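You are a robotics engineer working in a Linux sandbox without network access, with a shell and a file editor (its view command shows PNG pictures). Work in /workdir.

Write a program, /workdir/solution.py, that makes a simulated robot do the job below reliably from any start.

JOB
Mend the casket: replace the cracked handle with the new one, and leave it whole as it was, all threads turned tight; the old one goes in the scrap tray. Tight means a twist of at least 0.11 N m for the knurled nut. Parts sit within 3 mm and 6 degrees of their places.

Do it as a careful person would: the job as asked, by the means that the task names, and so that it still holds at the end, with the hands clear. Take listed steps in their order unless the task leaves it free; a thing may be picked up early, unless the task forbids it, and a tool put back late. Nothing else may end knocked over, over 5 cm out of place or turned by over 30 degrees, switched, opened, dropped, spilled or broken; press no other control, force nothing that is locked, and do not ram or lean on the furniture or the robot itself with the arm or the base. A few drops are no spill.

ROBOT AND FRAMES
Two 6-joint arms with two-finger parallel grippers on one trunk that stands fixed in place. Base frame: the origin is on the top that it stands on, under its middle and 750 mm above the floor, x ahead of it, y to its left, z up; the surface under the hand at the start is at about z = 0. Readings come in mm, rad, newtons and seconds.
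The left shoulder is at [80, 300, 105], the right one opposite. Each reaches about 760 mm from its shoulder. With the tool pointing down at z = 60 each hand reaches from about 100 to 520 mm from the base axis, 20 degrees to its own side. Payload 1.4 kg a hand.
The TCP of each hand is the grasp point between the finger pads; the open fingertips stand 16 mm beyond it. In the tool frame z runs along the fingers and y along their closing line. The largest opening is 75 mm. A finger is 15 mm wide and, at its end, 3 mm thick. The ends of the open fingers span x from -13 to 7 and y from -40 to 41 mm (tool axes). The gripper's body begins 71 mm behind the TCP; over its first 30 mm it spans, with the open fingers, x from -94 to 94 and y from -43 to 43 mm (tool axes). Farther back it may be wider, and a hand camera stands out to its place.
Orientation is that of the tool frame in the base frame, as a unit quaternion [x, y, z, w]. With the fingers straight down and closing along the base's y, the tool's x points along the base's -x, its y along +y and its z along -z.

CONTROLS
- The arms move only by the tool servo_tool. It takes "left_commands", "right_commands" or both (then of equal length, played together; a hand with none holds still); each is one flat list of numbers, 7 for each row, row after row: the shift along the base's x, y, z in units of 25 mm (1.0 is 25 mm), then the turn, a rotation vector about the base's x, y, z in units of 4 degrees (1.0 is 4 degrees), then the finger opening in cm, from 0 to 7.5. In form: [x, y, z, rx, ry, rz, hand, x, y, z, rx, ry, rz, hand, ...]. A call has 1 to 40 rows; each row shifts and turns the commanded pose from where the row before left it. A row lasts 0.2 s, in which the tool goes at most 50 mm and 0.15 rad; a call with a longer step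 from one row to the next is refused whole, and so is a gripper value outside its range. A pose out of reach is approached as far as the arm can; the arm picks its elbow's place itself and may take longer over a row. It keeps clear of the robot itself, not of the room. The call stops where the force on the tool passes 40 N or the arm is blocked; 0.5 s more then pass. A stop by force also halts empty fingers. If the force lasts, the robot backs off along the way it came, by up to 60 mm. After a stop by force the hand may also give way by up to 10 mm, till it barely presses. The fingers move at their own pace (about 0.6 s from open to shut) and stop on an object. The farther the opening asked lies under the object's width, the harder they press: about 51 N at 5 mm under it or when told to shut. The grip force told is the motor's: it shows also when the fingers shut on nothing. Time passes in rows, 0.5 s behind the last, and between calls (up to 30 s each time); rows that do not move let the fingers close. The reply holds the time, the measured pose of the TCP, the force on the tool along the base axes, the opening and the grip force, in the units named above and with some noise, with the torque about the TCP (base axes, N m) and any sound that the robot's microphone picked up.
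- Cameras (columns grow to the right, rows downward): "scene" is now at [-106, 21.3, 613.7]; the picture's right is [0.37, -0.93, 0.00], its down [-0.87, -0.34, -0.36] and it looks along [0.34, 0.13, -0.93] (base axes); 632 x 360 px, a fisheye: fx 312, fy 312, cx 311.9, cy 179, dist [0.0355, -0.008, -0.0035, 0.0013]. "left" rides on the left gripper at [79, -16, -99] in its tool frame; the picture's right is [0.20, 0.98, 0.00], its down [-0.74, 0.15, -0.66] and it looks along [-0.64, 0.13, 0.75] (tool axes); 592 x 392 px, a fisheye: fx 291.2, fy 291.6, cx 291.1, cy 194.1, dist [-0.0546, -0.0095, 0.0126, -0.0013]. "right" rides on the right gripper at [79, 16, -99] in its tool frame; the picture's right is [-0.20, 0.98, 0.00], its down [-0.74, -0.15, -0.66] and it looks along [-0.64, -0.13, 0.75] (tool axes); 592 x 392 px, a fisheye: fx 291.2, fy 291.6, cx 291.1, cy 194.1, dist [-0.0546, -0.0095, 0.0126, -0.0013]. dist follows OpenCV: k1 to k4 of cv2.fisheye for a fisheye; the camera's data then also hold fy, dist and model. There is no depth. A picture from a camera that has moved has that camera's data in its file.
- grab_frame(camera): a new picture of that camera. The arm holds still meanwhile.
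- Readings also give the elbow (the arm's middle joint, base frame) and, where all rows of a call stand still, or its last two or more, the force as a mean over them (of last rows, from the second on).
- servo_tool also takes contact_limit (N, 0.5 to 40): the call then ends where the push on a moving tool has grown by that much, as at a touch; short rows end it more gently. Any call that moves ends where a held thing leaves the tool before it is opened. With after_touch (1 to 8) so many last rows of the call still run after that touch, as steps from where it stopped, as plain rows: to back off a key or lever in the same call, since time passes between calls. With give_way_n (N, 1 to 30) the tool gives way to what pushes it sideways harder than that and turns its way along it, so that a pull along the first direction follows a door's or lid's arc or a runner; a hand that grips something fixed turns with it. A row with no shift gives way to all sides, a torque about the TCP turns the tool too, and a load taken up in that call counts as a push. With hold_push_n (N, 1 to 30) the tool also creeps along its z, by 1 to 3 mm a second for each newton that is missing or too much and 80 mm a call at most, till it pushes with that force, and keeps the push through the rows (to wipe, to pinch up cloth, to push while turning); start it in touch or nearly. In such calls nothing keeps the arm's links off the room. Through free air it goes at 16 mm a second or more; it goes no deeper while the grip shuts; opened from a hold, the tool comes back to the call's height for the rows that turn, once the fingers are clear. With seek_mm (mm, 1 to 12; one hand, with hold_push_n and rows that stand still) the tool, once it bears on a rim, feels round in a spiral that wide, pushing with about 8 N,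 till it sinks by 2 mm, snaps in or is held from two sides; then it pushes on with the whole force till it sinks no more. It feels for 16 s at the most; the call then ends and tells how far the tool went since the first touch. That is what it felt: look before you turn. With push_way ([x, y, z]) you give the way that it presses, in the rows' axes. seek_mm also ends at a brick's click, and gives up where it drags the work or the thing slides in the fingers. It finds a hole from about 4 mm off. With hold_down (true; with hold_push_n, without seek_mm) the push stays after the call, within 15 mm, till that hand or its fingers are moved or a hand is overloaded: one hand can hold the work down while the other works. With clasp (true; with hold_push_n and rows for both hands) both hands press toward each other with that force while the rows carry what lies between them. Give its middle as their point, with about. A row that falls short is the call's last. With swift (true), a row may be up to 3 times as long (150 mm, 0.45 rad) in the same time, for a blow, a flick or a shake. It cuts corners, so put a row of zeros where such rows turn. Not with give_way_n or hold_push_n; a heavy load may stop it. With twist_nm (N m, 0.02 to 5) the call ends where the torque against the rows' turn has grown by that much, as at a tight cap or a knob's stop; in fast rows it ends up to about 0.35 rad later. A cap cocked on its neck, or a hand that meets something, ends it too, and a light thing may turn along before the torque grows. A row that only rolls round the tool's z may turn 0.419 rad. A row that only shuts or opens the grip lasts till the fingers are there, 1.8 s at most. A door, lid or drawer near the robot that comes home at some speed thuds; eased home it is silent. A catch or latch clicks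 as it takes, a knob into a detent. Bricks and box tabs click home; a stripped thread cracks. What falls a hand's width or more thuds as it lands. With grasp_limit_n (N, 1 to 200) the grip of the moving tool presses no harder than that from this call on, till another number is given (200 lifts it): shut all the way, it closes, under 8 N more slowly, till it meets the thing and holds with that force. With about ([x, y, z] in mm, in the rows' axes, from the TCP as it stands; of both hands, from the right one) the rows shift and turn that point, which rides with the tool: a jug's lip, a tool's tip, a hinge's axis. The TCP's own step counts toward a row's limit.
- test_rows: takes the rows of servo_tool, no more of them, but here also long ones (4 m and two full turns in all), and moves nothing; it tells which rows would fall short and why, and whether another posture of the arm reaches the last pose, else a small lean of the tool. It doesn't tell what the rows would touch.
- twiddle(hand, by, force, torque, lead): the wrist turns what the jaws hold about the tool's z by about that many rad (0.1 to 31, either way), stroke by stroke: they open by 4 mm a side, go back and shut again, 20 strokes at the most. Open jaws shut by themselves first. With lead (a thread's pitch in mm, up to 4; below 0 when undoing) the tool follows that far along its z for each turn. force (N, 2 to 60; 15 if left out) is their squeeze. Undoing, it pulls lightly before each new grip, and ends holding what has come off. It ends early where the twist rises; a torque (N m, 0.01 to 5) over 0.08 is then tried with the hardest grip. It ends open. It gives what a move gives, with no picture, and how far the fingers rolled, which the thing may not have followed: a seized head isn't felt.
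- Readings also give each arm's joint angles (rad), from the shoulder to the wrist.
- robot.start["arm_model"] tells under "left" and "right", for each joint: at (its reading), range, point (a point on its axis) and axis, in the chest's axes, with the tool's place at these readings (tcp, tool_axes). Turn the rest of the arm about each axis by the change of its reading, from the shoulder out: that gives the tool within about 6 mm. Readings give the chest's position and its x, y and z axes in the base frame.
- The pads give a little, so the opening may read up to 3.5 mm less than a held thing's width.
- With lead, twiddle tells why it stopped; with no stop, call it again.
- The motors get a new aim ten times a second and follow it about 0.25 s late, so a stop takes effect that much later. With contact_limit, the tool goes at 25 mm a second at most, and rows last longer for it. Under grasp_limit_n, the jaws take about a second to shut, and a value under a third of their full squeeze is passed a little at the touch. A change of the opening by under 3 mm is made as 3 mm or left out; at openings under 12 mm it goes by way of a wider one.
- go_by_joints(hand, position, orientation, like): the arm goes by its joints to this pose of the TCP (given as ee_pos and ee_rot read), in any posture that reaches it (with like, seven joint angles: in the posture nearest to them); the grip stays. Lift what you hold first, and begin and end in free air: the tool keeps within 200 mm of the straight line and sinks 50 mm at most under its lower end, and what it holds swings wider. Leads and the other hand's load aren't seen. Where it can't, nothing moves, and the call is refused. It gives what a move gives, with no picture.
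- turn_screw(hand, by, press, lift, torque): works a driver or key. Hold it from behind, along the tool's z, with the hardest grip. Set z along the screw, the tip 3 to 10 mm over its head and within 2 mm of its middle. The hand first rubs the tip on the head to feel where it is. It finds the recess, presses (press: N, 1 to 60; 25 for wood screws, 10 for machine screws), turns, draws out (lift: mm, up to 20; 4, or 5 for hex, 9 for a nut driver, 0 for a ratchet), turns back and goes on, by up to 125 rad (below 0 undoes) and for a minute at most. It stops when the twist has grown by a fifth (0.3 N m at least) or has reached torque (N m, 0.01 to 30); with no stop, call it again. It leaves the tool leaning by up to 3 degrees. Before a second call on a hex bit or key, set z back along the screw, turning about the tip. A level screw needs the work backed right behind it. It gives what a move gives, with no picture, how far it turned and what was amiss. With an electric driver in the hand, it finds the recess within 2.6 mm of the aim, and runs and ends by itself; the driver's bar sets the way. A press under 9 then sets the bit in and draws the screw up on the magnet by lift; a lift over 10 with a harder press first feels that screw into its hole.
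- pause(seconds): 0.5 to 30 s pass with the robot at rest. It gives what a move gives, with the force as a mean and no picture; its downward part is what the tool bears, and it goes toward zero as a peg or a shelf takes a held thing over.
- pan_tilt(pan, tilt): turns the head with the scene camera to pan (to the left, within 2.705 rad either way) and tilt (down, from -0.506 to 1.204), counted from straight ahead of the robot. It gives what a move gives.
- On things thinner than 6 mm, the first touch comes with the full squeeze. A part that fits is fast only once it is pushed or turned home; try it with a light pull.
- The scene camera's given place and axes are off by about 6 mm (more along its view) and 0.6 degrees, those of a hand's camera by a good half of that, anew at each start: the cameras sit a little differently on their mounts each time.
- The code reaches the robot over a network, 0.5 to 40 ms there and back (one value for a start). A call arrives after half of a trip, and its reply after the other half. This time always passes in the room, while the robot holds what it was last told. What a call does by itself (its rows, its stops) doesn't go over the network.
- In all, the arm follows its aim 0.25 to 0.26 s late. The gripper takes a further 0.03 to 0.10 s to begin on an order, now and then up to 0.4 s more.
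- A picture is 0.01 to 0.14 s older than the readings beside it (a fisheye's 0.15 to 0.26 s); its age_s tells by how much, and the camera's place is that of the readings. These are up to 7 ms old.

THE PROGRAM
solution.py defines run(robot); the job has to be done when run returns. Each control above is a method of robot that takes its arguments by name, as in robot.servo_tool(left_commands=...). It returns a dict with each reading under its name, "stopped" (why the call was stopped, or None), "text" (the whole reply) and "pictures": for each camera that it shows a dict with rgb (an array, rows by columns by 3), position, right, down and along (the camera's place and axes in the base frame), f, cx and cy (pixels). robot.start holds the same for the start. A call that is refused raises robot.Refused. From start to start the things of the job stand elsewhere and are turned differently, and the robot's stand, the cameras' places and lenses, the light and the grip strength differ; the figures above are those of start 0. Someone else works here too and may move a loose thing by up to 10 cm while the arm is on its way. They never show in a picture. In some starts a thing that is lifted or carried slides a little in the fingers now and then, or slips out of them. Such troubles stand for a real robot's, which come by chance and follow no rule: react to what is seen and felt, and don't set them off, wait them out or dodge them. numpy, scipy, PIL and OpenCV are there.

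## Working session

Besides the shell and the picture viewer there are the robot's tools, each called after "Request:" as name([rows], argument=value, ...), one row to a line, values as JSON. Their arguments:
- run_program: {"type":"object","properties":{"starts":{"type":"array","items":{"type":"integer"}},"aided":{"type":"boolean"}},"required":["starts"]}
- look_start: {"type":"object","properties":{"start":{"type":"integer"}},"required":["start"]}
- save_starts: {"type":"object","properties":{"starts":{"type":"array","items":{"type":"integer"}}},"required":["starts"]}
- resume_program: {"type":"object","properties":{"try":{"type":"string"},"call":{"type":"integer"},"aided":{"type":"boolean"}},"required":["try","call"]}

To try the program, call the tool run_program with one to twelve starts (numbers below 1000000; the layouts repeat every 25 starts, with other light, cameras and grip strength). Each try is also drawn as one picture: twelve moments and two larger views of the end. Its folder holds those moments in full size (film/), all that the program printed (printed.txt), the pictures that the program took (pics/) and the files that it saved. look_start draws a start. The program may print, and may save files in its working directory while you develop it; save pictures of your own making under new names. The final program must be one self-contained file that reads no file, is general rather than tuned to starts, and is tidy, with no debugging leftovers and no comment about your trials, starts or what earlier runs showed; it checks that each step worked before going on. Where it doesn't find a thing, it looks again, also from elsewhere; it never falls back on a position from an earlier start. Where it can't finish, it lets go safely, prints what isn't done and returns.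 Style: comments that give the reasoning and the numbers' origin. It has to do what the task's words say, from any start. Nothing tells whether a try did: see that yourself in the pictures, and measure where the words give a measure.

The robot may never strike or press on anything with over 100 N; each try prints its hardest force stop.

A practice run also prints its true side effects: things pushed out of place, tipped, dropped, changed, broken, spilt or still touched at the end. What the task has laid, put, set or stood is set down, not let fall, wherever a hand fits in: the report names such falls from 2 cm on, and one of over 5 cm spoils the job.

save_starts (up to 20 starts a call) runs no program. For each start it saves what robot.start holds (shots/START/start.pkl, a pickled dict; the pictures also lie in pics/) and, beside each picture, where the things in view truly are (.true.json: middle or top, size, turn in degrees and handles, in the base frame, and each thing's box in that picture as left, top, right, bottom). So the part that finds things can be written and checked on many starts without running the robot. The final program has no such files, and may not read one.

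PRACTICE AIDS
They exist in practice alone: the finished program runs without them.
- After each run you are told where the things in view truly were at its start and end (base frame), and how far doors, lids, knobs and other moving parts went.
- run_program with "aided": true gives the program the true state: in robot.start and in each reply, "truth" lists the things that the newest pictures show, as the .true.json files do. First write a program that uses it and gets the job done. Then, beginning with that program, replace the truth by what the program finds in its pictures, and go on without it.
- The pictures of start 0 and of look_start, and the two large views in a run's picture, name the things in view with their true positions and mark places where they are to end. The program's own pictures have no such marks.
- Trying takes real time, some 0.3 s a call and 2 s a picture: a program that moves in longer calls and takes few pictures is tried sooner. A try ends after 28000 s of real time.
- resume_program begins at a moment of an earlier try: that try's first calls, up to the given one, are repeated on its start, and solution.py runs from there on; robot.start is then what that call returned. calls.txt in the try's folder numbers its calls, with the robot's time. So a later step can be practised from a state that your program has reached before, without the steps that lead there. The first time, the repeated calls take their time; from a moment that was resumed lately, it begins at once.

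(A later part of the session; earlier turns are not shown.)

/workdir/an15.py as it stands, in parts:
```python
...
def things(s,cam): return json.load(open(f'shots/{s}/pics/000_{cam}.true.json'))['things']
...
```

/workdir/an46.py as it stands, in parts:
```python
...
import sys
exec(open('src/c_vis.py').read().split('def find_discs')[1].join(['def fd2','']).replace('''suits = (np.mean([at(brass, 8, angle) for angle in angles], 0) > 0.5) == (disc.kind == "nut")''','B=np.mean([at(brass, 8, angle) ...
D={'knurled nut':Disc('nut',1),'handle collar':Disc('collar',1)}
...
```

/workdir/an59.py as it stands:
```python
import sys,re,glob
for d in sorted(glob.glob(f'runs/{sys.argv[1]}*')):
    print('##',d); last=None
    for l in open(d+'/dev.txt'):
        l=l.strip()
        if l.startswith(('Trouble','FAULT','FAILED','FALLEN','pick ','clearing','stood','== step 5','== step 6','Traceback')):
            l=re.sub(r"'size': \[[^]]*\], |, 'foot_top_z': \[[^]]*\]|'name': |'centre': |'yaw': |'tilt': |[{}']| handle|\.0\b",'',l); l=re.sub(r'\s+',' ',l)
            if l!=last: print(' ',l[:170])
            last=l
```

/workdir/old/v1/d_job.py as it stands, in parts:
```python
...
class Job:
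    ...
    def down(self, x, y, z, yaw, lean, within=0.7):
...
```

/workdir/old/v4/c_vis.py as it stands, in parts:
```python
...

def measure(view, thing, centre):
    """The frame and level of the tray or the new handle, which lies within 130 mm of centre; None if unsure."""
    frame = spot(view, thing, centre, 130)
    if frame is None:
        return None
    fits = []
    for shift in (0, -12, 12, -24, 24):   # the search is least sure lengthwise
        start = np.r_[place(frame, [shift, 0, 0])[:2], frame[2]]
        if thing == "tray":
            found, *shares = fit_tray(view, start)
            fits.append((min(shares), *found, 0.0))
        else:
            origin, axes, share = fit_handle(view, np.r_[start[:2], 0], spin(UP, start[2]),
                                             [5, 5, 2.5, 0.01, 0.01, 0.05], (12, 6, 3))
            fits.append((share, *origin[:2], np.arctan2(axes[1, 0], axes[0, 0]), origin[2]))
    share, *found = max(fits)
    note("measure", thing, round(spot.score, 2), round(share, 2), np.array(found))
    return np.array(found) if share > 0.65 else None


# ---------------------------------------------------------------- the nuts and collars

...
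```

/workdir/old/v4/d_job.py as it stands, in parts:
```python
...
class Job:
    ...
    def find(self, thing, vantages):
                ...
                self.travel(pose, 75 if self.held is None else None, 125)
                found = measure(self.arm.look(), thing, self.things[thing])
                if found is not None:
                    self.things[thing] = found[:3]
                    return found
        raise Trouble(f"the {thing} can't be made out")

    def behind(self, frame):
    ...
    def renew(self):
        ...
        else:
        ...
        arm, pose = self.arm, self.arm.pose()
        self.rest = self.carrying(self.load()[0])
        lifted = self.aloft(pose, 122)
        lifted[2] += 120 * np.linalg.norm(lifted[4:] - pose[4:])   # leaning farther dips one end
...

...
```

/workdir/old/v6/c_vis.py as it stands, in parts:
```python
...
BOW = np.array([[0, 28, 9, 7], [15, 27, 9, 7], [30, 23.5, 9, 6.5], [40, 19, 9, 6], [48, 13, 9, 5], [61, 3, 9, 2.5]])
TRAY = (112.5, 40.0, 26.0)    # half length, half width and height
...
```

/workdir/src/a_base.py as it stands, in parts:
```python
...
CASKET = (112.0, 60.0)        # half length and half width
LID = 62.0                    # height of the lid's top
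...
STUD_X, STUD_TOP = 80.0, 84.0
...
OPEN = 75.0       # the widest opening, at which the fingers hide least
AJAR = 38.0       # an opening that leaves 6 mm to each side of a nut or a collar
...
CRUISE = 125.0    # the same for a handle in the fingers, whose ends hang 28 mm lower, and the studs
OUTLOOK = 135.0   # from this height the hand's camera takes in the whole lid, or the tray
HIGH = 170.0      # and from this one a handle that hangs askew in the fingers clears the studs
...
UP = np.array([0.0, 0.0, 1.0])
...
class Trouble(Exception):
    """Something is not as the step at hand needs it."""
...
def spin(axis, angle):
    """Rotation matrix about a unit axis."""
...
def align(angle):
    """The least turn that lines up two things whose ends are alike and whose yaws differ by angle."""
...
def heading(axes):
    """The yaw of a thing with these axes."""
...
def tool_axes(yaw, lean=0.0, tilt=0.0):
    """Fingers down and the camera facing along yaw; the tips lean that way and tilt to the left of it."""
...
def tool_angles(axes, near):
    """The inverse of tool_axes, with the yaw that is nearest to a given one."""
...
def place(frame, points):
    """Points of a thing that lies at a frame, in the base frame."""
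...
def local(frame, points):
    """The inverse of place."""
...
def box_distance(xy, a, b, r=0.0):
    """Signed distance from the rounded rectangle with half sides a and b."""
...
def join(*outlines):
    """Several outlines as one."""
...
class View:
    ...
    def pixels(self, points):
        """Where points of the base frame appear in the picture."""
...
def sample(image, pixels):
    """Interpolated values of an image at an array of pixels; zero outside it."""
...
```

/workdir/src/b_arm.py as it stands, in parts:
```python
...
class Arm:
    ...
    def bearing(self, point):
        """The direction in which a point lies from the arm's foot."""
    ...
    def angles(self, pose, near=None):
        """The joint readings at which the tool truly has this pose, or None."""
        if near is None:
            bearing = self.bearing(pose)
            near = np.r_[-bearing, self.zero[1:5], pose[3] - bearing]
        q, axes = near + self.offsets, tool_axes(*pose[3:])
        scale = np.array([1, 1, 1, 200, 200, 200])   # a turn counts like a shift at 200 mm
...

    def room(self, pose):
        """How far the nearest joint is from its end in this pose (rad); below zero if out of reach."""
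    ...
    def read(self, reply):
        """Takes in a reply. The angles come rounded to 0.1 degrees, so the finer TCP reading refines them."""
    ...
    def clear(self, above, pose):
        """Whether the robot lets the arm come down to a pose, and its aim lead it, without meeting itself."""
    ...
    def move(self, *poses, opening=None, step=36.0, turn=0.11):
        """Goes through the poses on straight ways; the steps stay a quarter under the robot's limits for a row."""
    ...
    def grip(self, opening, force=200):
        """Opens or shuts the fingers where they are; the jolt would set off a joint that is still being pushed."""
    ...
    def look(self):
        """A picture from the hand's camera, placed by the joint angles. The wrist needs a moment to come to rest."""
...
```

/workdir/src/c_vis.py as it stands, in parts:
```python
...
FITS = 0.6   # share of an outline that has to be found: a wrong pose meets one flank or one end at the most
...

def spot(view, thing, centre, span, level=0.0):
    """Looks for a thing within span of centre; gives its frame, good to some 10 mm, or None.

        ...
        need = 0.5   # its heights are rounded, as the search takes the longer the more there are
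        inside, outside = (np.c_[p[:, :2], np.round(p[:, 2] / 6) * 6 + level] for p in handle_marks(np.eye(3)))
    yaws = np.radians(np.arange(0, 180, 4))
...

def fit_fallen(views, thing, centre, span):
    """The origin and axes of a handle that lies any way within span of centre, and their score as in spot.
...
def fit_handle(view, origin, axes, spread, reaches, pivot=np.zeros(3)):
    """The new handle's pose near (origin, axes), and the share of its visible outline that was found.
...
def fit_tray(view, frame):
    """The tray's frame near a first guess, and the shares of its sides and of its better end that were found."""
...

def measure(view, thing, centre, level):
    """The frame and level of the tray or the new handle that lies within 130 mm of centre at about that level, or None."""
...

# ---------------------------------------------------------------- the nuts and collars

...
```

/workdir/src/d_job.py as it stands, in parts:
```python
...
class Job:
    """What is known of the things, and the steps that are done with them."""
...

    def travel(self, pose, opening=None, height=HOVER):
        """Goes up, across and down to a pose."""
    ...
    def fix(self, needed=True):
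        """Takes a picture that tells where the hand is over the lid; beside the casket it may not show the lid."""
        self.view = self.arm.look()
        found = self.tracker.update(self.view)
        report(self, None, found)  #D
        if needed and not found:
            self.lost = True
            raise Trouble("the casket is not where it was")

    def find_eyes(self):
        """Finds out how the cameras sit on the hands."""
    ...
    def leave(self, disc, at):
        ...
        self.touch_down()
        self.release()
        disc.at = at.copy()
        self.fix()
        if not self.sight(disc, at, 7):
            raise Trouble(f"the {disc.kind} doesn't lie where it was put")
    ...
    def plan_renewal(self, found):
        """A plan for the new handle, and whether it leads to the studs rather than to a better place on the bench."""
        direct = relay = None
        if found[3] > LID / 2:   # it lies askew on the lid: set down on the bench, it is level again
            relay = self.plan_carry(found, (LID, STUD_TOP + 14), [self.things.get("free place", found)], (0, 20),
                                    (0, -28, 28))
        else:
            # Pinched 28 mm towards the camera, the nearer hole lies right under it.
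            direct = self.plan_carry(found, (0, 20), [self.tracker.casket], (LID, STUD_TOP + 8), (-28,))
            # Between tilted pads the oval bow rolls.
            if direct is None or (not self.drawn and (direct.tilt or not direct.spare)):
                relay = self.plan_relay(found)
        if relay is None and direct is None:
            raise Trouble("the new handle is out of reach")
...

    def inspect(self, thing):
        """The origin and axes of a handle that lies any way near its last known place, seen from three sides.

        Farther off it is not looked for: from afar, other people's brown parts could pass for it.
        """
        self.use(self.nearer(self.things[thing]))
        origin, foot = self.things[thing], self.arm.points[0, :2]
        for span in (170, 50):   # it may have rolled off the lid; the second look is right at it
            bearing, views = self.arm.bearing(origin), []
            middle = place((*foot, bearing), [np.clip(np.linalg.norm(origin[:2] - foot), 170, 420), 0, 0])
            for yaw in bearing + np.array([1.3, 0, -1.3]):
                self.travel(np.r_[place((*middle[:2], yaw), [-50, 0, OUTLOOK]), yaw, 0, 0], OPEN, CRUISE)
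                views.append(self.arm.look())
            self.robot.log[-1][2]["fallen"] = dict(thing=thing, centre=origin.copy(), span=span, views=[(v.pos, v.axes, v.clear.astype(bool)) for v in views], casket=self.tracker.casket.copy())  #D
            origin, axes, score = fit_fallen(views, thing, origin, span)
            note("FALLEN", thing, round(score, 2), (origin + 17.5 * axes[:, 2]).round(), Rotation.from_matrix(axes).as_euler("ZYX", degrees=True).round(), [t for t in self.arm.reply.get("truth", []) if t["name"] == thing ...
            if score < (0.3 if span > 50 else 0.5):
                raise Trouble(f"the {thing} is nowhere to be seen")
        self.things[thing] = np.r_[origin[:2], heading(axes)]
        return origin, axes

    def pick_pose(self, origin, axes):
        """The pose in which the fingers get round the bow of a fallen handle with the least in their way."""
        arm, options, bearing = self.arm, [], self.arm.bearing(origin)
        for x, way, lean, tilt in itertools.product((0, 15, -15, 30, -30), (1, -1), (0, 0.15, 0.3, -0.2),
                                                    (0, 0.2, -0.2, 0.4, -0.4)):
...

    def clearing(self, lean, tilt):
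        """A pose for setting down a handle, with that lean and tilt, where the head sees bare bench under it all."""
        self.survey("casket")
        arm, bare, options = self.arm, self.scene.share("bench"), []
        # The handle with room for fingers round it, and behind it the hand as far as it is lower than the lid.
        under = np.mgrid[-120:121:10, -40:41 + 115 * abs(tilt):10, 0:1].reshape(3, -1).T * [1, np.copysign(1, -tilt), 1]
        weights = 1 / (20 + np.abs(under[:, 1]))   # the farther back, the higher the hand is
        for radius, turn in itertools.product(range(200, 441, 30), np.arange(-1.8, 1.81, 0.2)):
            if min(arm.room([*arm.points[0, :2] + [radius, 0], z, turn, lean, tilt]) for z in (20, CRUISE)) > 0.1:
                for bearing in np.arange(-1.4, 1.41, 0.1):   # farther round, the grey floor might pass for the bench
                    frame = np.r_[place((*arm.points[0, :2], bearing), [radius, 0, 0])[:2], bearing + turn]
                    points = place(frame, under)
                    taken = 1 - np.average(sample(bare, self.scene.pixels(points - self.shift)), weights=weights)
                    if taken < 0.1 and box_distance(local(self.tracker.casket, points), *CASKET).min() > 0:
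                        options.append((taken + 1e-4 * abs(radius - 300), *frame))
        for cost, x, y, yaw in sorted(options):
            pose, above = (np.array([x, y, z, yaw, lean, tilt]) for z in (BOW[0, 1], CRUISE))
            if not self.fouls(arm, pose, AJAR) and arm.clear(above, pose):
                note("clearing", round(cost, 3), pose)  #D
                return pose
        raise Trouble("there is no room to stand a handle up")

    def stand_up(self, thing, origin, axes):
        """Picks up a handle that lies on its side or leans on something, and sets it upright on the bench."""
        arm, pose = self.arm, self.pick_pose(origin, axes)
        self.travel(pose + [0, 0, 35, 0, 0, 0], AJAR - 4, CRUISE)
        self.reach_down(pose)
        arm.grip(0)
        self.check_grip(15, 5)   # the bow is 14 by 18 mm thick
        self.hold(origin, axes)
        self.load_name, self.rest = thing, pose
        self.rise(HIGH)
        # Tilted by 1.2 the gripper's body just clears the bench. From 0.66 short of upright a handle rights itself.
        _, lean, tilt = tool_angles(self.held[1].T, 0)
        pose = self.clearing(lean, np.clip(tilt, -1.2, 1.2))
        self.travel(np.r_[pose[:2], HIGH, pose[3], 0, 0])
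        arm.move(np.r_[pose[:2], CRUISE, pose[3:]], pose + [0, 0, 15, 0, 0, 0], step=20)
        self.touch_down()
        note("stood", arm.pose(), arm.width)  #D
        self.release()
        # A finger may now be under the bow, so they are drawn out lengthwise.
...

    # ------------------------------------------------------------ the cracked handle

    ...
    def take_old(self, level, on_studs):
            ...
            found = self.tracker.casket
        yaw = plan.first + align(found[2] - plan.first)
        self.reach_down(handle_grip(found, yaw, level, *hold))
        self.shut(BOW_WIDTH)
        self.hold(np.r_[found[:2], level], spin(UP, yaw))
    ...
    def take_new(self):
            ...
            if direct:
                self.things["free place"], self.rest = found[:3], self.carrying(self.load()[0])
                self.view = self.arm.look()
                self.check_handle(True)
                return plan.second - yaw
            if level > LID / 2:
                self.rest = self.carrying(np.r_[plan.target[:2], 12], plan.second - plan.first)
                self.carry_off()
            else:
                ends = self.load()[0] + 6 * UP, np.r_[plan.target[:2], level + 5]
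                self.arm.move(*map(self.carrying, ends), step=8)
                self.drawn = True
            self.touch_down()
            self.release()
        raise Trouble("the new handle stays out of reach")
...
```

```bash
cd /workdir; python3 an59.py 036 | cut -c1-260 | head -150; cat old/h_fault2.py; cat src/z_dev.py; cat build.sh final.sh
```

```text
## runs/036_start400
  FAULT old edge [128. -25. 122.] [-1.6 0.26 0.35]
  Trouble: thrown
  FALLEN cracked 0.96 [241. 250. 58.] [-103. -13. -15.] [cracked, [231, 252, 64], -101, 14]
  FALLEN cracked 0.94 [239. 251. 58.] [77. 12. 0.] [cracked, [231, 252, 64], -101, 14]
  pick 0 [239.11 251.83 66.71 1.34 0. 0. ]
  clearing 0.005 [403.02 230.37 28. 1.2 0.2 -0. ]
  stood [399.11 232.03 19.13 1.19 0.19 0.07] 18.1
  FALLEN cracked 0.94 [399. 233. 12.] [-113. -2. -8.] [cracked, [391, 235, 18], -110, 0]
  FALLEN cracked 0.95 [399. 227. 8.] [67. 0. 13.] [cracked, [391, 235, 18], -110, 0]
  == step 5 done at call 337
  FAULT new lid [ -0. -14. 122.] [ 0.81 0.12 -0.72]
  Trouble: thrown
  FALLEN new 0.69 [360. 72. 4.] [ 64. -6. -107.] [new, [351, 80, 11], 60, 96]
  FALLEN new 0.8 [360. 76. 9.] [ 57. 2. -91.] [new, [351, 80, 11], 60, 96]
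  pick 0 [351.02 80.8 7. 0.99 0. 0. ]
  clearing 0.017 [491.23 212.49 28. -1.4 -0. 1.2 ]
  stood [493.54 215.49 27.14 -1.4 -0.06 1.21] 13.8
  Trouble: the left arm has no way to [448. 170. 135.]
  FAULT new lid [ 4. -10. 122.] [-0.9 0.29 -0.81]
  Trouble: thrown
  FALLEN new 0.88 [279. 73. 51.] [161. -23. 36.] [new, [273, 79, 57], -19, 36]
  FALLEN new 0.91 [281. 75. 49.] [159. -22. 29.] [new, [273, 79, 57], -19, 36]
  pick 0 [285.35 78.39 55.66 -0.36 0. 0. ]
  clearing 0.011 [423.03 187.6 28. -1.5 0.34 0.53]
  stood [429.98 180.73 19.47 -1.5 0.34 0.51] 17
  FALLEN new 0.93 [429. 188. 9.] [107. -1. 0.] [new, [419, 190, 18], -72, 0]
  FALLEN new 0.93 [428. 186. 9.] [-74. 1. -6.] [new, [419, 190, 18], -72, 0]
  == step 6 done at call 618
## runs/036_start401
  FAULT old edge [-118. -26. 122.] [-0.88 0.16 0.28]
  Trouble: thrown
  FALLEN cracked 0.89 [317. 211. 56.] [-49. -30. -9.] [cracked, [312, 207, 58], -51, 27]
  FALLEN cracked 0.92 [316. 209. 50.] [-50. -27. -4.] [cracked, [312, 207, 58], -51, 27]
  pick 2.2 [296.79 232.09 38.57 -0.84 0.15 0. ]
  clearing 0.001 [191.54 41.45 28. -2.3 -0.31 0.1 ]
  stood [189.97 49.78 15.01 -2.33 -0.4 -0.01] 18.2
  FALLEN cracked 0.92 [165. 21. 14.] [44. -0. 11.] [cracked, [159, 23, 18], -134, 0]
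  FALLEN cracked 0.92 [164. 23. 14.] [46. -1. -6.] [cracked, [159, 23, 18], -134, 0]
  == step 5 done at call 353
  FAULT new lid [ 20. -6. 122.] [ 0.01 -0.15 -0.64]
  Trouble: thrown
  FAULT new edge [125. -29. 122.] [ 0.27 0.19 -0.38]
  Trouble: thrown
  Trouble: the casket is not where it was
  Trouble: [406. -81. 135.] is out of the right arms reach
  Trouble: [407. -82. 135.] is out of the right arms reach
  FAILED 6 fitting the new
## runs/036_start402
  FAULT old edge [-103. 14. 122.] [-1.63 -0.04 0.22]
  Trouble: thrown
  FALLEN cracked 0.87 [260. 230. 55.] [104. 22. -44.] [cracked, [258, 232, 61], -76, 45]
  FALLEN cracked 0.89 [260. 230. 58.] [102. 19. -48.] [cracked, [258, 232, 61], -76, 45]
  pick 0.8 [250.07 245.41 57.01 -1.48 0. 0. ]
  clearing 0.005 [109.39 14.22 28. -1. -0.12 -0.87]
  stood [107.1 14.95 26.08 -1.01 -0.18 -0.91] 16
  FALLEN cracked 0.88 [123. 3. 14.] [-39. -3. 2.] [cracked, [122, 7, 18], -39, 0]
  FALLEN cracked 0.91 [122. 2. 14.] [-40. -3. 6.] [cracked, [122, 7, 18], -39, 0]
  == step 5 done at call 333
  FAULT new bench [ 160. -106. 122.] [-0.44 0.22 -0.86]
  Trouble: thrown
  FALLEN new 0.82 [336. -12. 11.] [175. 0. -99.] [new, [334, -6, 11], 176, 96]
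  FALLEN new 0.74 [335. -11. 13.] [174. -1. -87.] [new, [334, -6, 11], 176, 96]
  pick 1.5 [363.57 -20.35 10.38 0.23 0. 0. ]
  Trouble: there is no room to stand a up
  FALLEN new 0.75 [337. -11. 12.] [-8. 1. 84.] [new, [337, -5, 11], 174, 96]
  FALLEN new 0.74 [338. -11. 12.] [172. -1. -88.] [new, [337, -5, 11], 174, 96]
  pick 1.5 [365.71 -20.83 9.62 0.19 0. 0. ]
  Trouble: there is no room to stand a up
  FALLEN new 0.75 [338. -11. 12.] [-7. 1. 86.] [new, [337, -5, 11], 174, 96]
  FALLEN new 0.75 [338. -11. 12.] [173. -2. -89.] [new, [337, -5, 11], 174, 96]
  pick 1.5 [366.26 -20.88 9.05 0.2 0. 0. ]
  Trouble: there is no room to stand a up
  FALLEN new 0.71 [337. -7. 13.] [170. -1. -94.] [new, [338, -1, 11], 171, 96]
  FALLEN new 0.71 [339. -7. 13.] [169. -1. -88.] [new, [338, -1, 11], 171, 96]
  pick 1.5 [366.03 -18.4 10.47 0.14 0. 0. ]
  Trouble: there is no room to stand a up
  FAILED 6 fitting the new
## runs/036_start404
  FAULT old tray [-205. 26. 122.] [-1.67 0.3 0.56]
  Trouble: thrown
  FALLEN cracked 0.88 [297. 325. 15.] [-162. 5. -135.] [cracked, [293, 321, 20], -161, 135]
  FALLEN cracked 0.89 [299. 325. 16.] [-161. 4. -132.] [cracked, [293, 321, 20], -161, 135]
  pick 5.8 [286.53 313.09 7. 0.23 0. 0. ]
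  clearing 0.03 [114.39 -15.34 28. -1. 0.13 -1.2 ]
  stood [110.65 -15.14 25.94 -1.01 0.08 -1.2 ] 15.2
  FALLEN cracked 0.82 [124. -29. 14.] [129. -2. -93.] [cracked, [116, -24, 11], 129, 96]
  FALLEN cracked 0.86 [123. -30. 13.] [-52. 3. 87.] [cracked, [116, -24, 11], 129, 96]
  pick 0 [114.06 -35.69 11.48 -0.91 0. 0. ]
  clearing 0.034 [197.7 -54.17 28. 0.4 0. -1.2 ]
  stood [195.2 -59.47 31.99 0.41 -0.07 -1.19] 13.7
  FALLEN cracked 0.78 [205. -53. 11.] [-138. 6. 94.] [cracked, [200, -47, 11], -142, 96]
  FALLEN cracked 0.79 [206. -52. 15.] [ 40. -1. -91.] [cracked, [200, -47, 11], -142, 96]
  pick 0 [199.66 -43.67 12.38 -2.44 0. 0. ]
  clearing 0.034 [197.7 -54.17 28. 0.4 -0. -1.2 ]
  stood [192.34 -58.46 31.92 0.41 -0.09 -1.21] 13.7
  Trouble: the cracked doesnt stand up
  FALLEN cracked 0.99 [182. -43. 20.] [-157. 4. -170.] [cracked, [172, -42, 17], 23, 167]
  FALLEN cracked 0.99 [178. -45. 22.] [ 24. -7. 166.] [cracked, [172, -42, 17], 23, 167]
  pick 0 [179.3 -46.72 10.2 0.41 0. 0. ]
  clearing 0.03 [114.39 -15.34 28. -1. 0.13 -1.2 ]
  stood [103.79 -13.43 14.94 -1. -0.04 -1.23] 17.5
  Trouble: [136. -3. 125.] is out of the left arms reach
  Trouble in letting go: [136. -3. 125.] is out of the left arms reach
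  Trouble: [135. -3. 125.] is out of the left arms reach
  Trouble in letting go: [136. -3. 125.] is out of the left arms reach
  Trouble: [135. -3. 125.] is out of the left arms reach
  Trouble in letting go: [135. -4. 125.] is out of the left arms reach
  FAILED 5 scrapping the cracked
## runs/036_start407
  Trouble: the fingers are 0 mm apart, not 24
  FAULT old bench [-174. -6. 122.] [-0.39 0.24 0.79]
  Trouble: thrown
  FALLEN cracked 0.86 [329. 317. 9.] [153. -1. 95.] [cracked, [333, 311, 11], -27, 96]
  FALLEN cracked 0.87 [331. 317. 8.] [-26. 2. -98.] [cracked, [333, 311, 11], -27, 96]
  pick 0 [334.89 326.63 7. -0.45 0. 0. ]
  clearing 0.012 [208.67 -82.34 28. -1.8 -0.01 1.2 ]
  stood [209.59 -81.25 30.92 -1.78 -0.05 1.25] 14
  Trouble: the left arm has no way to [148. -82. 135.]
  FAILED 5 scrapping the cracked
## runs/036_start409
  FAULT old lid [ 40. 17. 122.] [-2.14 0.19 0.65]
  Trouble: thrown
  FALLEN cracked 0.83 [327. 60. 82.] [ 54. 1. -56.] [cracked, [328, 56, 81], -126, 63]
  FALLEN cracked 0.83 [328. 60. 77.] [-127. -1. 61.] [cracked, [328, 56, 81], -126, 63]
  pick 0.1 [319.78 64.51 80.23 0.93 0. 0. ]
  clearing 0.016 [ 219.44 -110. 28. -1.6 0.01 1.06]
  stood [ 220.73 -102.2 27.89 -1.6 -0.07 1.1 ] 14.6
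  Trouble: the left arm was stopped: out of reach
  Trouble: the left arm has no way to [166. -95. 135.]
  FAILED 5 scrapping the cracked
## runs/036_start412
  Trouble: the left arm was stopped: stopped in row 13 (left hand): the held thing left the tool; the commanded pose is now the measured one
  FAULT old tray [254. 81. 122.] [-1.28 0.14 0.58]
  Trouble: thrown
  FALLEN cracked 0.91 [272. 301. 28.] [-75. 10. 62.] [cracked, [267, 296, 33], -74, 54]
  FALLEN cracked 0.92 [273. 298. 27.] [106. -10. -64.] [cracked, [267, 296, 33], -74, 54]
  pick 0.8 [260.57 310.42 32.15 -1.43 0. 0. ]
  clearing 0.018 [ 134.89 -133.6 28. -0.8 0.21 -1.1 ]
  stood [ 135.74 -133.71 24.2 -0.8 0.17 -1.1 ] 14.8
  FALLEN cracked 0.87 [ 149. -140. 15.] [129. 0. -7.] [cracked, [144, -139, 18], -50, 0]
  FALLEN cracked 0.88 [ 153. -145. 12.] [129. -0. -2.] [cracked, [144, -139, 18], -50, 0]
  == step 5 done at call 356
  FAULT new edge [ 27. 75. 122.] [-2.18 0.13 -0.03]
  Trouble: thrown
  FALLEN new 0.97 [179. 106. 18.] [ 86. 7. -173.] [new, [171, 105, 17], -92, 167]
  FALLEN new 0.96 [179. 104. 17.] [-92. -6. 166.] [new, [171, 105, 17], -92, 167]
  pick 0 [176.52 103.66 7. -1.61 0. 0. ]
  clearing 0.027 [ 177.8 -123.97 28. 0.5 0.1 -1.2 ]
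  stood [ 177.69 -133.02 17.12 0.52 -0. -1.26] 17.6
TRIES = 5
SALT = 1
def hurl(job, rng, thing, a, b, mode):
    """Carries the held handle along a -> b to a place of that kind and lets it fall there."""
    arm, cask = job.arm, job.tracker.casket
    line = np.linspace(np.r_[a[:2], 0], np.r_[b[:2], 0], 80)
    if mode == 'tray': p = line[-1] + np.r_[rng.normal(size=2) * 25, 0]
    else:
        want = {'bench': rng.uniform(30, 70), 'edge': rng.uniform(-12, 18), 'lid': rng.uniform(-60, -25)}[mode]
        p = line[np.abs(box_distance(local(cask, line), *CASKET) - want).argmin()]
    job.rise(CRUISE); pose = arm.pose()
    for _ in range(50):
        goal = np.r_[p[:2], 122, pose[3] + rng.normal() * 0.4, rng.normal() * 0.15 + 0.1, rng.choice([-1, 1]) * rng.uniform(*{'edge': (0, 0.6)}.get(mode, (0.55, 0.9)))]
        if arm.room(goal) > 0.06: break
    else: goal = job.leaning(np.r_[p[:2], 122, pose[3:]])
    arm.move(goal)
    print('FAULT', thing, mode, local(cask, goal[:3]).round(), goal[3:])
    arm.send([arm.aim], 70); arm.send([arm.aim] * 4); arm.move(job.leaning(arm.pose() + [0, 0, 25, 0, 0, 0])); arm.send([arm.aim], 0)
    raise Trouble('thrown')
def inject(job):
    c = [t for t in job.robot.start['truth'] if t['name'] == 'green casket'][0]['centre']
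    rng = np.random.default_rng(int(c[0] * 7 + c[1] * 1000 + SALT) % 2 ** 31); count = collections.Counter()
    tray, check = job.reach_tray, job.check_handle
    def reach_tray(yaw):
        count['old'] += 1
        if count['old'] <= 1: hurl(job, rng, 'old', job.tracker.casket, job.things['tray'], rng.choice(['bench', 'edge', 'edge', 'lid', 'tray']))
        return tray(yaw)
    def check_handle(afresh=False):
        check(afresh)
        if sys._getframe(1).f_code.co_name == 'take_new':
            count['new'] += 1
            if count['new'] <= 2: hurl(job, rng, 'new', job.things['free place'], job.tracker.casket, rng.choice(['bench', 'edge', 'edge', 'lid']))
    job.reach_tray, job.check_handle = reach_tray, check_handle
import pickle, time, traceback, os, sys
np.set_printoptions(precision=2, suppress=True, linewidth=250)
class Logged:
    def __init__(s, robot):
        s._r = robot; s.log = [('start', {}, {k: v for k, v in robot.start.items()})]; s.start = robot.start; s.Refused = robot.Refused
    def __getattr__(s, name):
        f = getattr(s._r, name)
        def g(**kw):
            t = time.time(); r = f(**kw); s.log.append((name, kw, dict(r, real=time.time() - t)))
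            if 'heard' in r['text'] or 'sound' in r['text']: print('SOUND', len(s.log) - 1, [l for l in r['text'].split('\n') if 'heard' in l or 'sound' in l])
            return r
        return g
def note(*a): print('   ', *a)
def report(job, tag, ok):
    a, T = job.arm, job.tracker; tag = tag or [n for n in (sys._getframe(k).f_code.co_name for k in (2, 3)) if n != 'h'][0]
    tr = [t for t in a.reply.get('truth', []) if 'centre' in t]
    c = [t for t in tr if t['name'] == 'green casket']
    s = ''
    if c:
        f = [*c[0]['centre'][:2], T.casket[2] + wrap(2 * (np.radians(c[0]['yaw']) - T.casket[2])) / 2]
        s = f"cask {c[0]['centre']} {c[0]['yaw']} {c[0]['tilt']} " + ' '.join(f"{t['name'].split()[0 if 'handle' in t['name'][4:] else 1][:3]}{local(f, t['centre']).round().astype(int)}{t['yaw']:.0f}/{t['tilt']}" for t in tr if t['name'] in ('knurled nut', 'handle collar', 'cracked handle', 'new handle') and np.linalg.norm(t['centre'][:2] - a.frame()[0][:2]) < 33)
    print(f"{len(job.robot.log) - 1 + job.base} t{a.reply['time_s']:.0f} {tag}", '' if ok is None else (bool(ok), *np.round(T.quality).astype(int).tolist()), 'pinch', local(T.casket, a.frame()[0]).round(1), 'w', a.width, 'F', a.force, 'Mz', a.moment[2], s)
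    if ok is not None:
        job.robot.log[-1][2]['meta'] = dict(tag=tag, casket=T.casket.copy(), offsets=a.offsets.copy(), q=a.q.copy(), width=a.width, eye=a.eye, truth=tr, side=a.side, held=job.held)
def dump(job, k):
    st = dict(k=k, calls=len(job.robot.log) - 1 + job.base, start=job.start0, things=job.things, discs=[d.at for d in job.nuts + job.collars], shift=job.shift,
              arms=[(a.eye, a.offsets, a.aim, a.opening, a.tracker.last, a.drift, a.band, a.tracker.state, a.tracker.cov) for a in job.arms], side=job.arms.index(job.arm))
    pickle.dump(st, open(f'state{k}.pkl', 'wb')); print('== step', k, 'done at call', st['calls'])
def run(robot):
    robot = Logged(robot); first = 0; t0 = time.time(); out = sys.stdout; sys.stdout = open('dev.txt', 'w', buffering=1)
    try:
        if RESUME:
            st = pickle.load(open(RESUME, 'rb')); now = robot.start; robot.start = st['start']
            job = Job(robot); job.things = st['things']; job.shift = st['shift']; job.lost = False
            for d, at in zip(job.nuts + job.collars, st['discs']): d.at = at
            now = robot.pause(seconds=0.5)
            for a, v in zip(job.arms, st['arms']):
                a.eye, a.offsets, a.aim, a.opening, a.tracker.last, a.drift, a.band, a.tracker.state, a.tracker.cov = v; a.read(now)
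            job.arm = job.arms[st['side']]; first = st['k'] + 1; job.base = st['calls']
        else:
            job = Job(robot); job.base = 0
        job.start0 = robot.start
        if 'inject' in globals(): inject(job)
        for k, (name, f, *args) in enumerate([('find', lambda: None)] + job.steps() + [('park', job.clear_hands)]):
            if first <= k <= LAST:
                if not job.attempt(f, *args): print('FAILED', k, name); break
                dump(job, k)
        if 'extra' in globals(): extra(job)
    except Exception: traceback.print_exc(file=sys.stdout)
    pickle.dump(robot.log, open('log.pkl', 'wb'))
    print('real', round(time.time() - t0), 'cpu', round(time.process_time()), 'calls', len(robot.log)); sys.stdout.close(); sys.stdout = out
    lines = open('dev.txt').readlines(); print(''.join([l[:110].rstrip() + '\n' for l in lines if l.startswith(('Trouble', 'FAULT', 'FAILED', 'Traceback'))][:12] + lines[-2:])[-900:])
#!/bin/bash
# usage: build.sh [last step] [resume state file]
cd /workdir; cat src/[a-h]_*.py src/z_dev.py > solution.py
echo "LAST = ${1:-99}" >> solution.py
if [ -n "$2" ]; then echo "RESUME = '/workdir/$2'" >> solution.py; else echo "RESUME = None" >> solution.py; fi
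python3 -m py_compile solution.py && rm -rf __pycache__; date
#!/bin/bash
cd /workdir; cat src/[a-d]_*.py src/y_run.txt | grep -v '#D$' | python3 -c "
import sys,re
s=sys.stdin.read(); s=re.sub(r'\n+(# -{64} )',r'\n\n\n\1',s); sys.stdout.write(s)" > solution.py
python3 -m py_compile solution.py && rm -rf __pycache__; wc -l solution.py; awk 'length>120{print FNR": "length}' solution.py; date
```

```bash
cd /workdir; cp old/final_v8.py solution.py; mkdir -p old/v9a; cp src/* old/v9a/; cat > an62.py <<'E'
import pickle, numpy as np
exec(''.join(open(f'src/{n}').read() for n in ('a_base.py','b_arm.py','c_vis.py','d_job.py')))
np.set_printoptions(precision=2, suppress=True, linewidth=200)
st = pickle.load(open('runs/036_start401/state5.pkl','rb'))
class R: start = st['start']
job = Job(R)
for a in job.arms:
    print(a.side, a.points[0], a.low, a.high)
a = job.arms[1]
p = np.array([406,-81,135.]); b = a.bearing(p)
for t in (1.3, 0, -1.3):
    for e in (0, .2, .4):
        pose = np.r_[p, b+t, e*np.cos(-t), e*np.sin(-t)]
        print(t, e, a.room(pose), a.angles(pose))
E
python3 an62.py; grep -n "Trouble\|FAULT" -B3 runs/036_start401/dev.txt | tail -40 | cut -c1-200
```

```text
left [ 60.  299.9  64. ] [-2.58 -1.54  0.03 -1.54  0.03 -2.06] [3.02 2.06 3.05 1.54 3.11 2.06]
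right [  60.  -300.1   64. ] [-2.58 -1.54  0.03 -1.54  0.03 -2.06] [3.02 2.06 3.05 1.54 3.11 2.06]
1.3 0 -3.024042389240789 [0.66 0.66 0.86 1.62 1.57 5.08]
1.3 0.2 -3.0362157371993406 [0.67 0.41 1.26 1.28 1.59 5.1 ]
1.3 0.4 -3.0558059419946235 [0.69 0.21 1.57 0.97 1.62 5.12]
0 0 -1.0 None
0 0.2 0.16567161159660215 [ 0.56  0.55  1.02  1.37  1.57 -0.  ]
0 0.4 0.496022746260411 [ 0.56  0.31  1.39  1.04  1.57 -0.  ]
-1.3 0 -0.08735619100103498 [0.46 0.66 0.86 1.62 1.57 1.2 ]
-1.3 0.2 0.2605227597946751 [0.45 0.41 1.26 1.28 1.55 1.19]
-1.3 0.4 0.569890176340984 [0.44 0.21 1.57 0.97 1.52 1.17]
137-    plan 0 [-1.23 -0.    0.2   0.    0.  ] [258.83 313.55   0.  ]
138-229 t354 fix (True, 345, 12, 1, 3) pinch [  1.7   0.8 114. ] w 43.9 F [ 5.2 -3.1  1.9] Mz 0.1 cask [377.0, 109.0, 42.0] -71.0 0 cra[ 0  1 80]-71/0
139-234 t360 fix (True, 306, 17, 0, 3) pinch [ -2.5  -1.6 124.7] w 17.8 F [-4.   1.7 -2.7] Mz 0.06 cask [377.0, 109.0, 42.0] -71.0 0 cra[ -1  -1 115]-71/1
140:FAULT old edge [-118.  -26.  122.] [-0.88  0.16  0.28]
141:Trouble: thrown
--
198-    sink -3.0 -2.1 lag 34 band 19
199-    sink -3.0 -3.9 lag 36 band 19
200-    in hand [-22.51   0.14  30.16] [ 0.18 11.4  -0.18] 0.91 [1.11 0.15 0.34]
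201:FAULT new lid [ 20.  -6. 122.] [ 0.01 -0.15 -0.64]
202:Trouble: thrown
--
223-    sink -6.0 -3.4 lag 36 band 29
224-    sink -6.0 -7.0 lag 35 band 29
225-    in hand [-21.09   0.52  31.98] [ 0.25 17.08 -0.87] 0.8 [1.78 0.26 0.27]
226:FAULT new edge [125. -29. 122.] [ 0.27  0.19 -0.38]
227:Trouble: thrown
--
233-    survey {'new handle': None, 'tray': array([247., 320.,   0.])}
234-461 t647 fix (True, 379, 22, 5, 22) pinch [ 71.  -84.2 140.5] w 74.9 F [-4.3 -7.  -3.8] Mz -0.04 cask [377.0, 109.0, 42.0] -71.0 0 
235-464 t651 fix (False, 377, 34, 30, 26) pinch [ 47.5 -72.9 130.5] w 74.9 F [6.6 7.7 3.9] Mz 0.05 cask [377.0, 109.0, 42.0] -71.0 0 
236:Trouble: the casket is not where it was
--
246-    survey {'new handle': None, 'tray': array([247., 320.,   0.])}
247-499 t695 fix (True, 394, 26, 2, 22) pinch [ 60.2 -62.2 135.5] w 74.9 F [-5.8 -8.1 -4.6] Mz -0.05 cask [377.0, 109.0, 42.0] -71.0 0 
248-502 t699 fix (True, 400, 38, 25, 5) pinch [ 45.1 -70.3 124.1] w 74.9 F [4.8 6.6 3.2] Mz 0.05 cask [377.0, 109.0, 42.0] -71.0 0 
249:Trouble: [406. -81. 135.] is out of the right arm's reach
--
258-    survey {'new handle': None, 'tray': array([247., 320.,   0.])}
259-534 t740 fix (True, 356, 18, 3, 22) pinch [ 63.5 -67.6 142.2] w 74.9 F [-5.8 -8.7 -5.3] Mz -0.03 cask [377.0, 109.0, 42.0] -71.0 0 
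260-537 t744 fix (True, 403, 25, 22, 5) pinch [ 48.2 -75.  128.4] w 74.9 F [5.3 7.5 3.7] Mz 0.03 cask [377.0, 109.0, 42.0] -71.0 0 
261:Trouble: [407. -82. 135.] is out of the right arm's reach
```

```bash
cd /workdir; cat >> an62.py <<'E'
print()
for a in job.arms:
    print(a.side, a.zero, '\n', a.hinges)
    p = np.r_[a.points[0,:2] + [300, 150], 100]; b = a.bearing(p)
    for t in (0.5, -0.5): print(b, t, a.angles(np.r_[p, b + t, 0.1, 0]))
E
python3 an62.py | tail -20
```

```text
-1.3 0.4 0.569890176340984 [0.44 0.21 1.57 0.97 1.52 1.17]

left [0.01 0.43 1.33 1.38 1.56 0.01] 
 [[ 0.    0.   -1.  ]
 [ 0.01  1.    0.  ]
 [ 0.01  1.    0.  ]
 [ 0.01  1.    0.  ]
 [ 1.   -0.01 -0.  ]
 [ 0.    0.01  1.  ]]
0.4636476090008061 0.5 [-0.5   0.31  1.51  1.23  1.62  0.46]
0.4636476090008061 -0.5 [-0.43  0.31  1.51  1.23  1.53 -0.46]
right [0.01 0.44 1.29 1.42 1.56 0.01] 
 [[ 0.    0.    1.  ]
 [-0.01  1.    0.  ]
 [-0.01  1.    0.  ]
 [-0.01  1.    0.  ]
 [-1.   -0.01  0.01]
 [-0.01  0.01 -1.  ]]
0.4636476090008061 0.5 [ 0.5   0.31  1.51  1.23  1.53 -0.46]
0.4636476090008061 -0.5 [0.43 0.31 1.51 1.23 1.62 0.46]
```

```bash
cd /workdir; cat > ed1.py <<'E'
import re
def sub(fn, a, b):
    s = open(fn).read(); assert s.count(a) == 1, (fn, s.count(a), a); open(fn, 'w').write(s.replace(a, b))
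B, C, D = 'src/b_arm.py', 'src/c_vis.py', 'src/d_job.py'
sub(B, '''        if near is None:
            bearing = self.bearing(pose)
            near = np.r_[-bearing, self.zero[1:5], pose[3] - bearing]
''', '''        if near is None:   # the arms mirror each other, so their first and last joints count opposite ways
            bearing = self.bearing(pose)
            near = np.r_[bearing * self.hinges[0, 2], self.zero[1:5], (pose[3] - bearing) * self.hinges[5, 2]]
''')
sub(C, 'def spot(view, thing, centre, span, level=0.0):', 'def spot(view, thing, centre, span):')
sub(C, 'np.round(p[:, 2] / 6) * 6 + level]', 'np.round(p[:, 2] / 6) * 6]')
s = open(C).read(); i, j = s.index('def measure('), s.index('# ---------------------------------------------------------------- the nuts and collars')
open(C, 'w').write(s[:i] + '''def measure(view, thing, centre):
    """The frame and level of the tray or the new handle that stands on the bench within 130 mm of centre, or None."""
    frame = spot(view, thing, centre, 130)
    if frame is None:
        return None
    fits = []
    for shift in (0, -12, 12, -24, 24):   # the search is least sure lengthwise
        start = np.r_[place(frame, [shift, 0, 0])[:2], frame[2]]
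        if thing == "tray":
            found, *shares = fit_tray(view, start)
            fits.append((min(shares), *found, 0.0))
        else:
            origin, axes, share = fit_handle(view, np.r_[start[:2], 0], spin(UP, start[2]),
                                             [5, 5, 2.5, 0.01, 0.01, 0.05], (12, 6, 3))
            fits.append((share, *origin[:2], heading(axes), origin[2]))
    share, *found = max(fits)
    note("measure", thing, round(spot.score, 2), round(share, 2), np.array(found))  #D
    return np.array(found) if share > FITS else None


''' + s[j:])
sub(D, '''        view = self.arm.look()
        for level in (0,) if thing == "tray" else (LID, 0):
            found = measure(view, thing, self.things[thing], level)
            if found is not None and (level == 0 or box_distance(local(self.tracker.casket, found[:3]), *CASKET) < -15):
                self.things[thing] = found[:3]
                return found
        return None
''', '''        found = measure(self.arm.look(), thing, self.things[thing])
        if found is None or box_distance(local(self.tracker.casket, found[:3]), *CASKET) < 0:
            return None
        self.things[thing] = found[:3]
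        return found
''')
sub(D, '''        direct = relay = None
        if found[3] > LID / 2:   # it lies askew on the lid: set down on the bench, it is level again
            relay = self.plan_carry(found, (LID, STUD_TOP + 14), [self.things.get("free place", found)], (0, 20),
                                    (0, -28, 28))
        else:
            # Pinched 28 mm towards the camera, the nearer hole lies right under it.
            direct = self.plan_carry(found, (0, 20), [self.tracker.casket], (LID, STUD_TOP + 8), (-28,))
            # Between tilted pads the oval bow rolls.
            if direct is None or (not self.drawn and (direct.tilt or not direct.spare)):
                relay = self.plan_relay(found)
''', '''        # Pinched 28 mm towards the camera, the nearer hole lies right under it.
        direct, relay = self.plan_carry(found, (0, 20), [self.tracker.casket], (LID, STUD_TOP + 8), (-28,)), None
        # Between tilted pads the oval bow rolls.
        if direct is None or (not self.drawn and (direct.tilt or not direct.spare)):
            relay = self.plan_relay(found)
''')
sub(D, '''            yaw = plan.first + align(found[2] - plan.first)
            level = min(found[3], LID - 1)   # on the lid it is only roughly known, but the pads are long
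''', '''            yaw, level = plan.first + align(found[2] - plan.first), found[3]
''')
sub(D, '''                self.things["free place"], self.rest = found[:3], self.carrying(self.load()[0])
''', '''                self.rest = self.carrying(self.load()[0])
''')
sub(D, '''            if level > LID / 2:
                self.rest = self.carrying(np.r_[plan.target[:2], 12], plan.second - plan.first)
                self.carry_off()
            else:
                ends = self.load()[0] + 6 * UP, np.r_[plan.target[:2], level + 5]
                self.arm.move(*map(self.carrying, ends), step=8)
                self.drawn = True
            self.touch_down()
''', '''            ends = self.load()[0] + 6 * UP, np.r_[plan.target[:2], level + 5]
            self.arm.move(*map(self.carrying, ends), step=8)
            self.drawn = True
            self.touch_down()
''')
s = open(D).read(); i, j = s.index('    def inspect('), s.index('    def pick_pose(')
s = s[:i] + '''    def inspect(self, thing):
        """The origin and axes of a handle that lies any way near its last known place, seen from three sides.

        Farther off it is not looked for: from afar, other people's brown parts could pass for it.
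        """
        self.use(self.nearer(self.things[thing]))
        origin, foot = self.things[thing], self.arm.points[0, :2]
        for span, need in ((170, 0.3), (50, 0.5)):   # it may have rolled off the lid; the second look is right at it
            bearing, views = self.arm.bearing(origin), []
            middle = place((*foot, bearing), [np.clip(np.linalg.norm(origin[:2] - foot), 200, 420), 0, 0])
            for yaw in bearing + np.array([1.3, 0, -1.3]):
                with contextlib.suppress(Trouble):   # two sides will do
                    pose = np.r_[place((*middle[:2], yaw), [-50, 0, 0]), yaw, 0, 0]
                    self.travel(self.aloft(pose, OUTLOOK), OPEN, CRUISE)
                    views.append(self.arm.look())
            if len(views) < 2:
                raise Trouble(f"the {thing} has fallen out of reach")
            origin, axes, score = fit_fallen(views, thing, origin, span)
            note("FALLEN", thing, round(score, 2), (origin + 17.5 * axes[:, 2]).round(), Rotation.from_matrix(axes).as_euler("ZYX", degrees=True).round(), [t for t in self.arm.reply.get("truth", []) if t["name"] == thing])  #D
            if score < need:
                raise Trouble(f"the {thing} is nowhere to be seen")
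        self.things[thing] = np.r_[origin[:2], heading(axes)]
        return origin, axes

''' + s[j:]
i, j = s.index('    def clearing('), s.index('    # ------------------------------------------------------------ the cracked handle')
s = s[:i] + '''    def clearing(self, lean, tilt):
        """Where the head sees bare bench for setting down a handle with that lean and tilt; None if nowhere.

        Gives the poses above it, at it and drawn back from it. A finger may be under the bow by then, so they are
        drawn out lengthwise, and flatter still.
        """
        arm, bare, options = self.arm, self.scene.share("bench"), []

        def poses(x, y, yaw):
            low = np.array([x, y, BOW[0, 1], yaw, lean, tilt])
            back = low - np.r_[45 * tool_axes(yaw, lean, 1.3 * tilt)[:, 2], 0, 0, 0]
            return np.r_[x, y, CRUISE, low[3:]], low, back

        # The handle with room for fingers round it, and behind it the hand as far as it is lower than the lid.
        under = np.mgrid[-120:121:10, -40:41 + 115 * abs(tilt):10, 0:1].reshape(3, -1).T
        under[:, 1] *= np.copysign(1, -tilt)
        weights = 1 / (20 + np.abs(under[:, 1]))   # the farther back, the higher the hand is
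        for radius, turn in itertools.product(range(200, 441, 30), np.arange(-1.8, 1.81, 0.2)):
            if min(map(arm.room, poses(*arm.points[0, :2] + [radius, 0], turn))) > 0.15:
                for bearing in np.arange(-1.4, 1.41, 0.1):   # farther round, the grey floor might pass for the bench
                    frame = np.r_[place((*arm.points[0, :2], bearing), [radius, 0, 0])[:2], bearing + turn]
                    points = place(frame, under)
                    taken = 1 - np.average(sample(bare, self.scene.pixels(points - self.shift)), weights=weights)
                    if taken < 0.1 and box_distance(local(self.tracker.casket, points), *CASKET).min() > 0:
                        options.append((taken + 1e-4 * abs(radius - 300), *frame))
        for _, *frame in sorted(options):
            above, *lower = poses(*frame)
            if all(not self.fouls(arm, pose, AJAR) and arm.clear(above, pose) for pose in lower):
                note("clearing", round(_, 3), lower[0])  #D
                return above, *lower
        return None

    def stand_up(self, thing, origin, axes):
        """Picks up a handle that lies on its side or on something, and sets it on the bench as upright as can be."""
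        arm, pose = self.arm, self.pick_pose(origin, axes)
        self.travel(pose + [0, 0, 35, 0, 0, 0], AJAR - 4, CRUISE)
        self.reach_down(pose)
        arm.grip(0)
        self.check_grip(15, 5)   # the bow is 14 by 18 mm thick
        self.hold(origin, axes)
        self.load_name, self.rest = thing, pose
        self.lift(origin[2] + 30)
        self.rise(HIGH)
        self.survey("casket")
        # Tilted by 1.2 the gripper's body just clears the bench. From 0.66 short of upright a handle rights itself.
        # Else it is only moved into the open, where the next grip is a better one.
        _, lean, tilt = tool_angles(self.held[1].T, 0)
        poses = self.clearing(lean, np.clip(tilt, -1.2, 1.2)) or self.clearing(0, 0)
        if poses is None:
            raise Trouble("there is no room to stand a handle up")
        above, low, back = poses
        self.travel(np.r_[above[:2], HIGH, above[3], 0, 0])
        arm.move(above, low + [0, 0, 15, 0, 0, 0], step=20)
        self.touch_down()
        note("stood", arm.pose(), arm.width)  #D
        self.release()
        arm.move(arm.pose() + back - low, above, step=12)
        self.straighten()

    def recover(self, thing):
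        """Finds a handle that has been dropped and sees to it that it stands upright; gives its level.

        None tells that it is the cracked one and lies in the tray, where any way up will do.
        """
        for _ in range(5):   # one that lies on its back in a corner takes three moves
            origin, axes = self.inspect(thing)
            upright = axes[2, 2] > 0.85 and abs(axes[2, 0]) < 0.1   # the pictures tell its roll to 0.3, its pitch to 0.05
            if thing == "new handle":
                upright &= origin[2] < TRAY[2] / 2   # only on the bench is it level enough for a true grip
            else:
                ends = local(self.things["tray"], origin + np.outer([-STUD_X, STUD_X], axes[:, 0]))
                if box_distance(ends, *TRAY[:2]).max() < 0 and ends[:, 2].max() < TRAY[2] - 4:
                    return None
            if upright:
                return origin[2]
            self.stand_up(thing, origin, axes)
        raise Trouble(f"the {thing} doesn't stand up")

''' + s[j:]
open(D, 'w').write(s)
sub(D, '''    def travel(self, pose''', '''    def straighten(self):
        """Lifts the hand clear of all things, and then points its fingers down."""
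        self.rise(CRUISE)
        self.arm.move(self.leaning(np.r_[self.arm.pose()[:4], 0, 0]))

    def travel(self, pose''')
sub(D, '''            self.release()
            self.rise(CRUISE)

    def attempt''', '''            self.release()
            self.straighten()

    def attempt''')
E
python3 ed1.py; sed -i "s/job.things\['free place'\]/job.load()[0]/" old/h_fault2.py; grep -n "free place\|level" src/d_job.py | head -40; cat an60.py
```

```text
28:def handle_grip(frame, yaw, level, lean, tilt, offset):
30:    point = place((*frame[:2], yaw), [offset, 0, level + bow(offset)[0]])
330:        """The tool's pose that has the held thing level at origin, turned from how it is now by turn."""
378:        arm, gap = self.arm, 1 + len(studs)   # a handle is never quite level, so it keeps a wider gap
448:            raise Trouble(f"the {disc.kind} doesn't lie level in the fingers")
667:    def grasp_yaws(self, arm, frame, levels, lean, tilt, offset, spare, near=0.0, within=TURN):
668:        """The yaws along a handle at which an arm can hold it at these levels, the roomier first."""
669:        ways, on_lid = [], levels[0] > LID / 2
672:            poses = [handle_grip(frame, yaw, level, lean, tilt, offset) for level in levels]
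683:        """How to move a handle from a frame and its levels there to the first of the targets that will do.
828:        """Finds a handle that has been dropped and sees to it that it stands upright; gives its level.
836:                upright &= origin[2] < TRAY[2] / 2   # only on the bench is it level enough for a true grip
853:            level = self.recover("cracked handle")
854:            if level is None:
856:            yaw = self.take_old(level - 2, False)
869:    def take_old(self, level, on_studs):
871:        lifted = level + 38   # the studs stand 22 mm high, and the handle may pitch a little
872:        plan = self.plan_carry(self.things["cracked handle"], (level, lifted), [self.things["tray"]], (4, 40),
878:        self.travel(handle_grip(found, plan.first, level + 24, *hold), 44)
883:        self.reach_down(handle_grip(found, yaw, level, *hold))
885:        self.hold(np.r_[found[:2], level], spin(UP, yaw))
917:        """Brings a hand just above the new handle; gives its frame and level, and what plan_renewal does."""
930:            level = found[3] + 58 - bow(plan.offset)[0]
931:            pose = handle_grip(found, plan.first, level, plan.lean, plan.tilt, plan.offset)
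945:            yaw, level = plan.first + align(found[2] - plan.first), found[3]
947:            self.reach_down(handle_grip(found, yaw, level, plan.lean, plan.tilt, plan.offset))
950:            self.hold(place((*found[:2], yaw), [0, aside, level]), spin(UP, yaw))
957:            ends = self.load()[0] + 6 * UP, np.r_[plan.target[:2], level + 5]
# offline smoke test of pick_pose / clearing with a logged start
import pickle,glob,time,numpy as np,solution as S
S.note=print
class R:
    Refused=Exception
    def test_rows(s,**k): return {'text':''}
for d in sorted(glob.glob('runs/033_*')):
    L=pickle.load(open(d+'/log.pkl','rb')); st=pickle.load(open(d+'/state5.pkl','rb')); r=R(); r.start=L[0][2]
    job=S.Job(r); job.things=st['things']; job.shift=st['shift']; job.arm=job.arms[st['side']]
    for a,v in zip(job.arms,st['arms']): a.tracker.state=v[7]; a.offsets=v[1]
    for x,at in zip(job.nuts+job.collars,st['discs']): x.at=at
    job.scene=S.View([e[2]['pictures']['scene'] for e in L[1:] if e[0]=='grab_frame' and 'scene' in e[2]['pictures']][0]); job.survey=lambda t:None
    print(d,job.tracker.casket.round(1)); t=time.time()
    for lean,tilt in ((0,1.2),(0,-1.2),(0.35,0)):
        try: job.clearing(lean,tilt)
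        except S.Trouble as e: print(e)
    c=job.tracker.casket
    try: job.pick_pose(S.place(c,[0,-130,12]),S.spin(S.UP,c[2])@S.spin((1,0,0),-1.67))
    except S.Trouble as e: print(e)
    print(round(time.time()-t,1))
```

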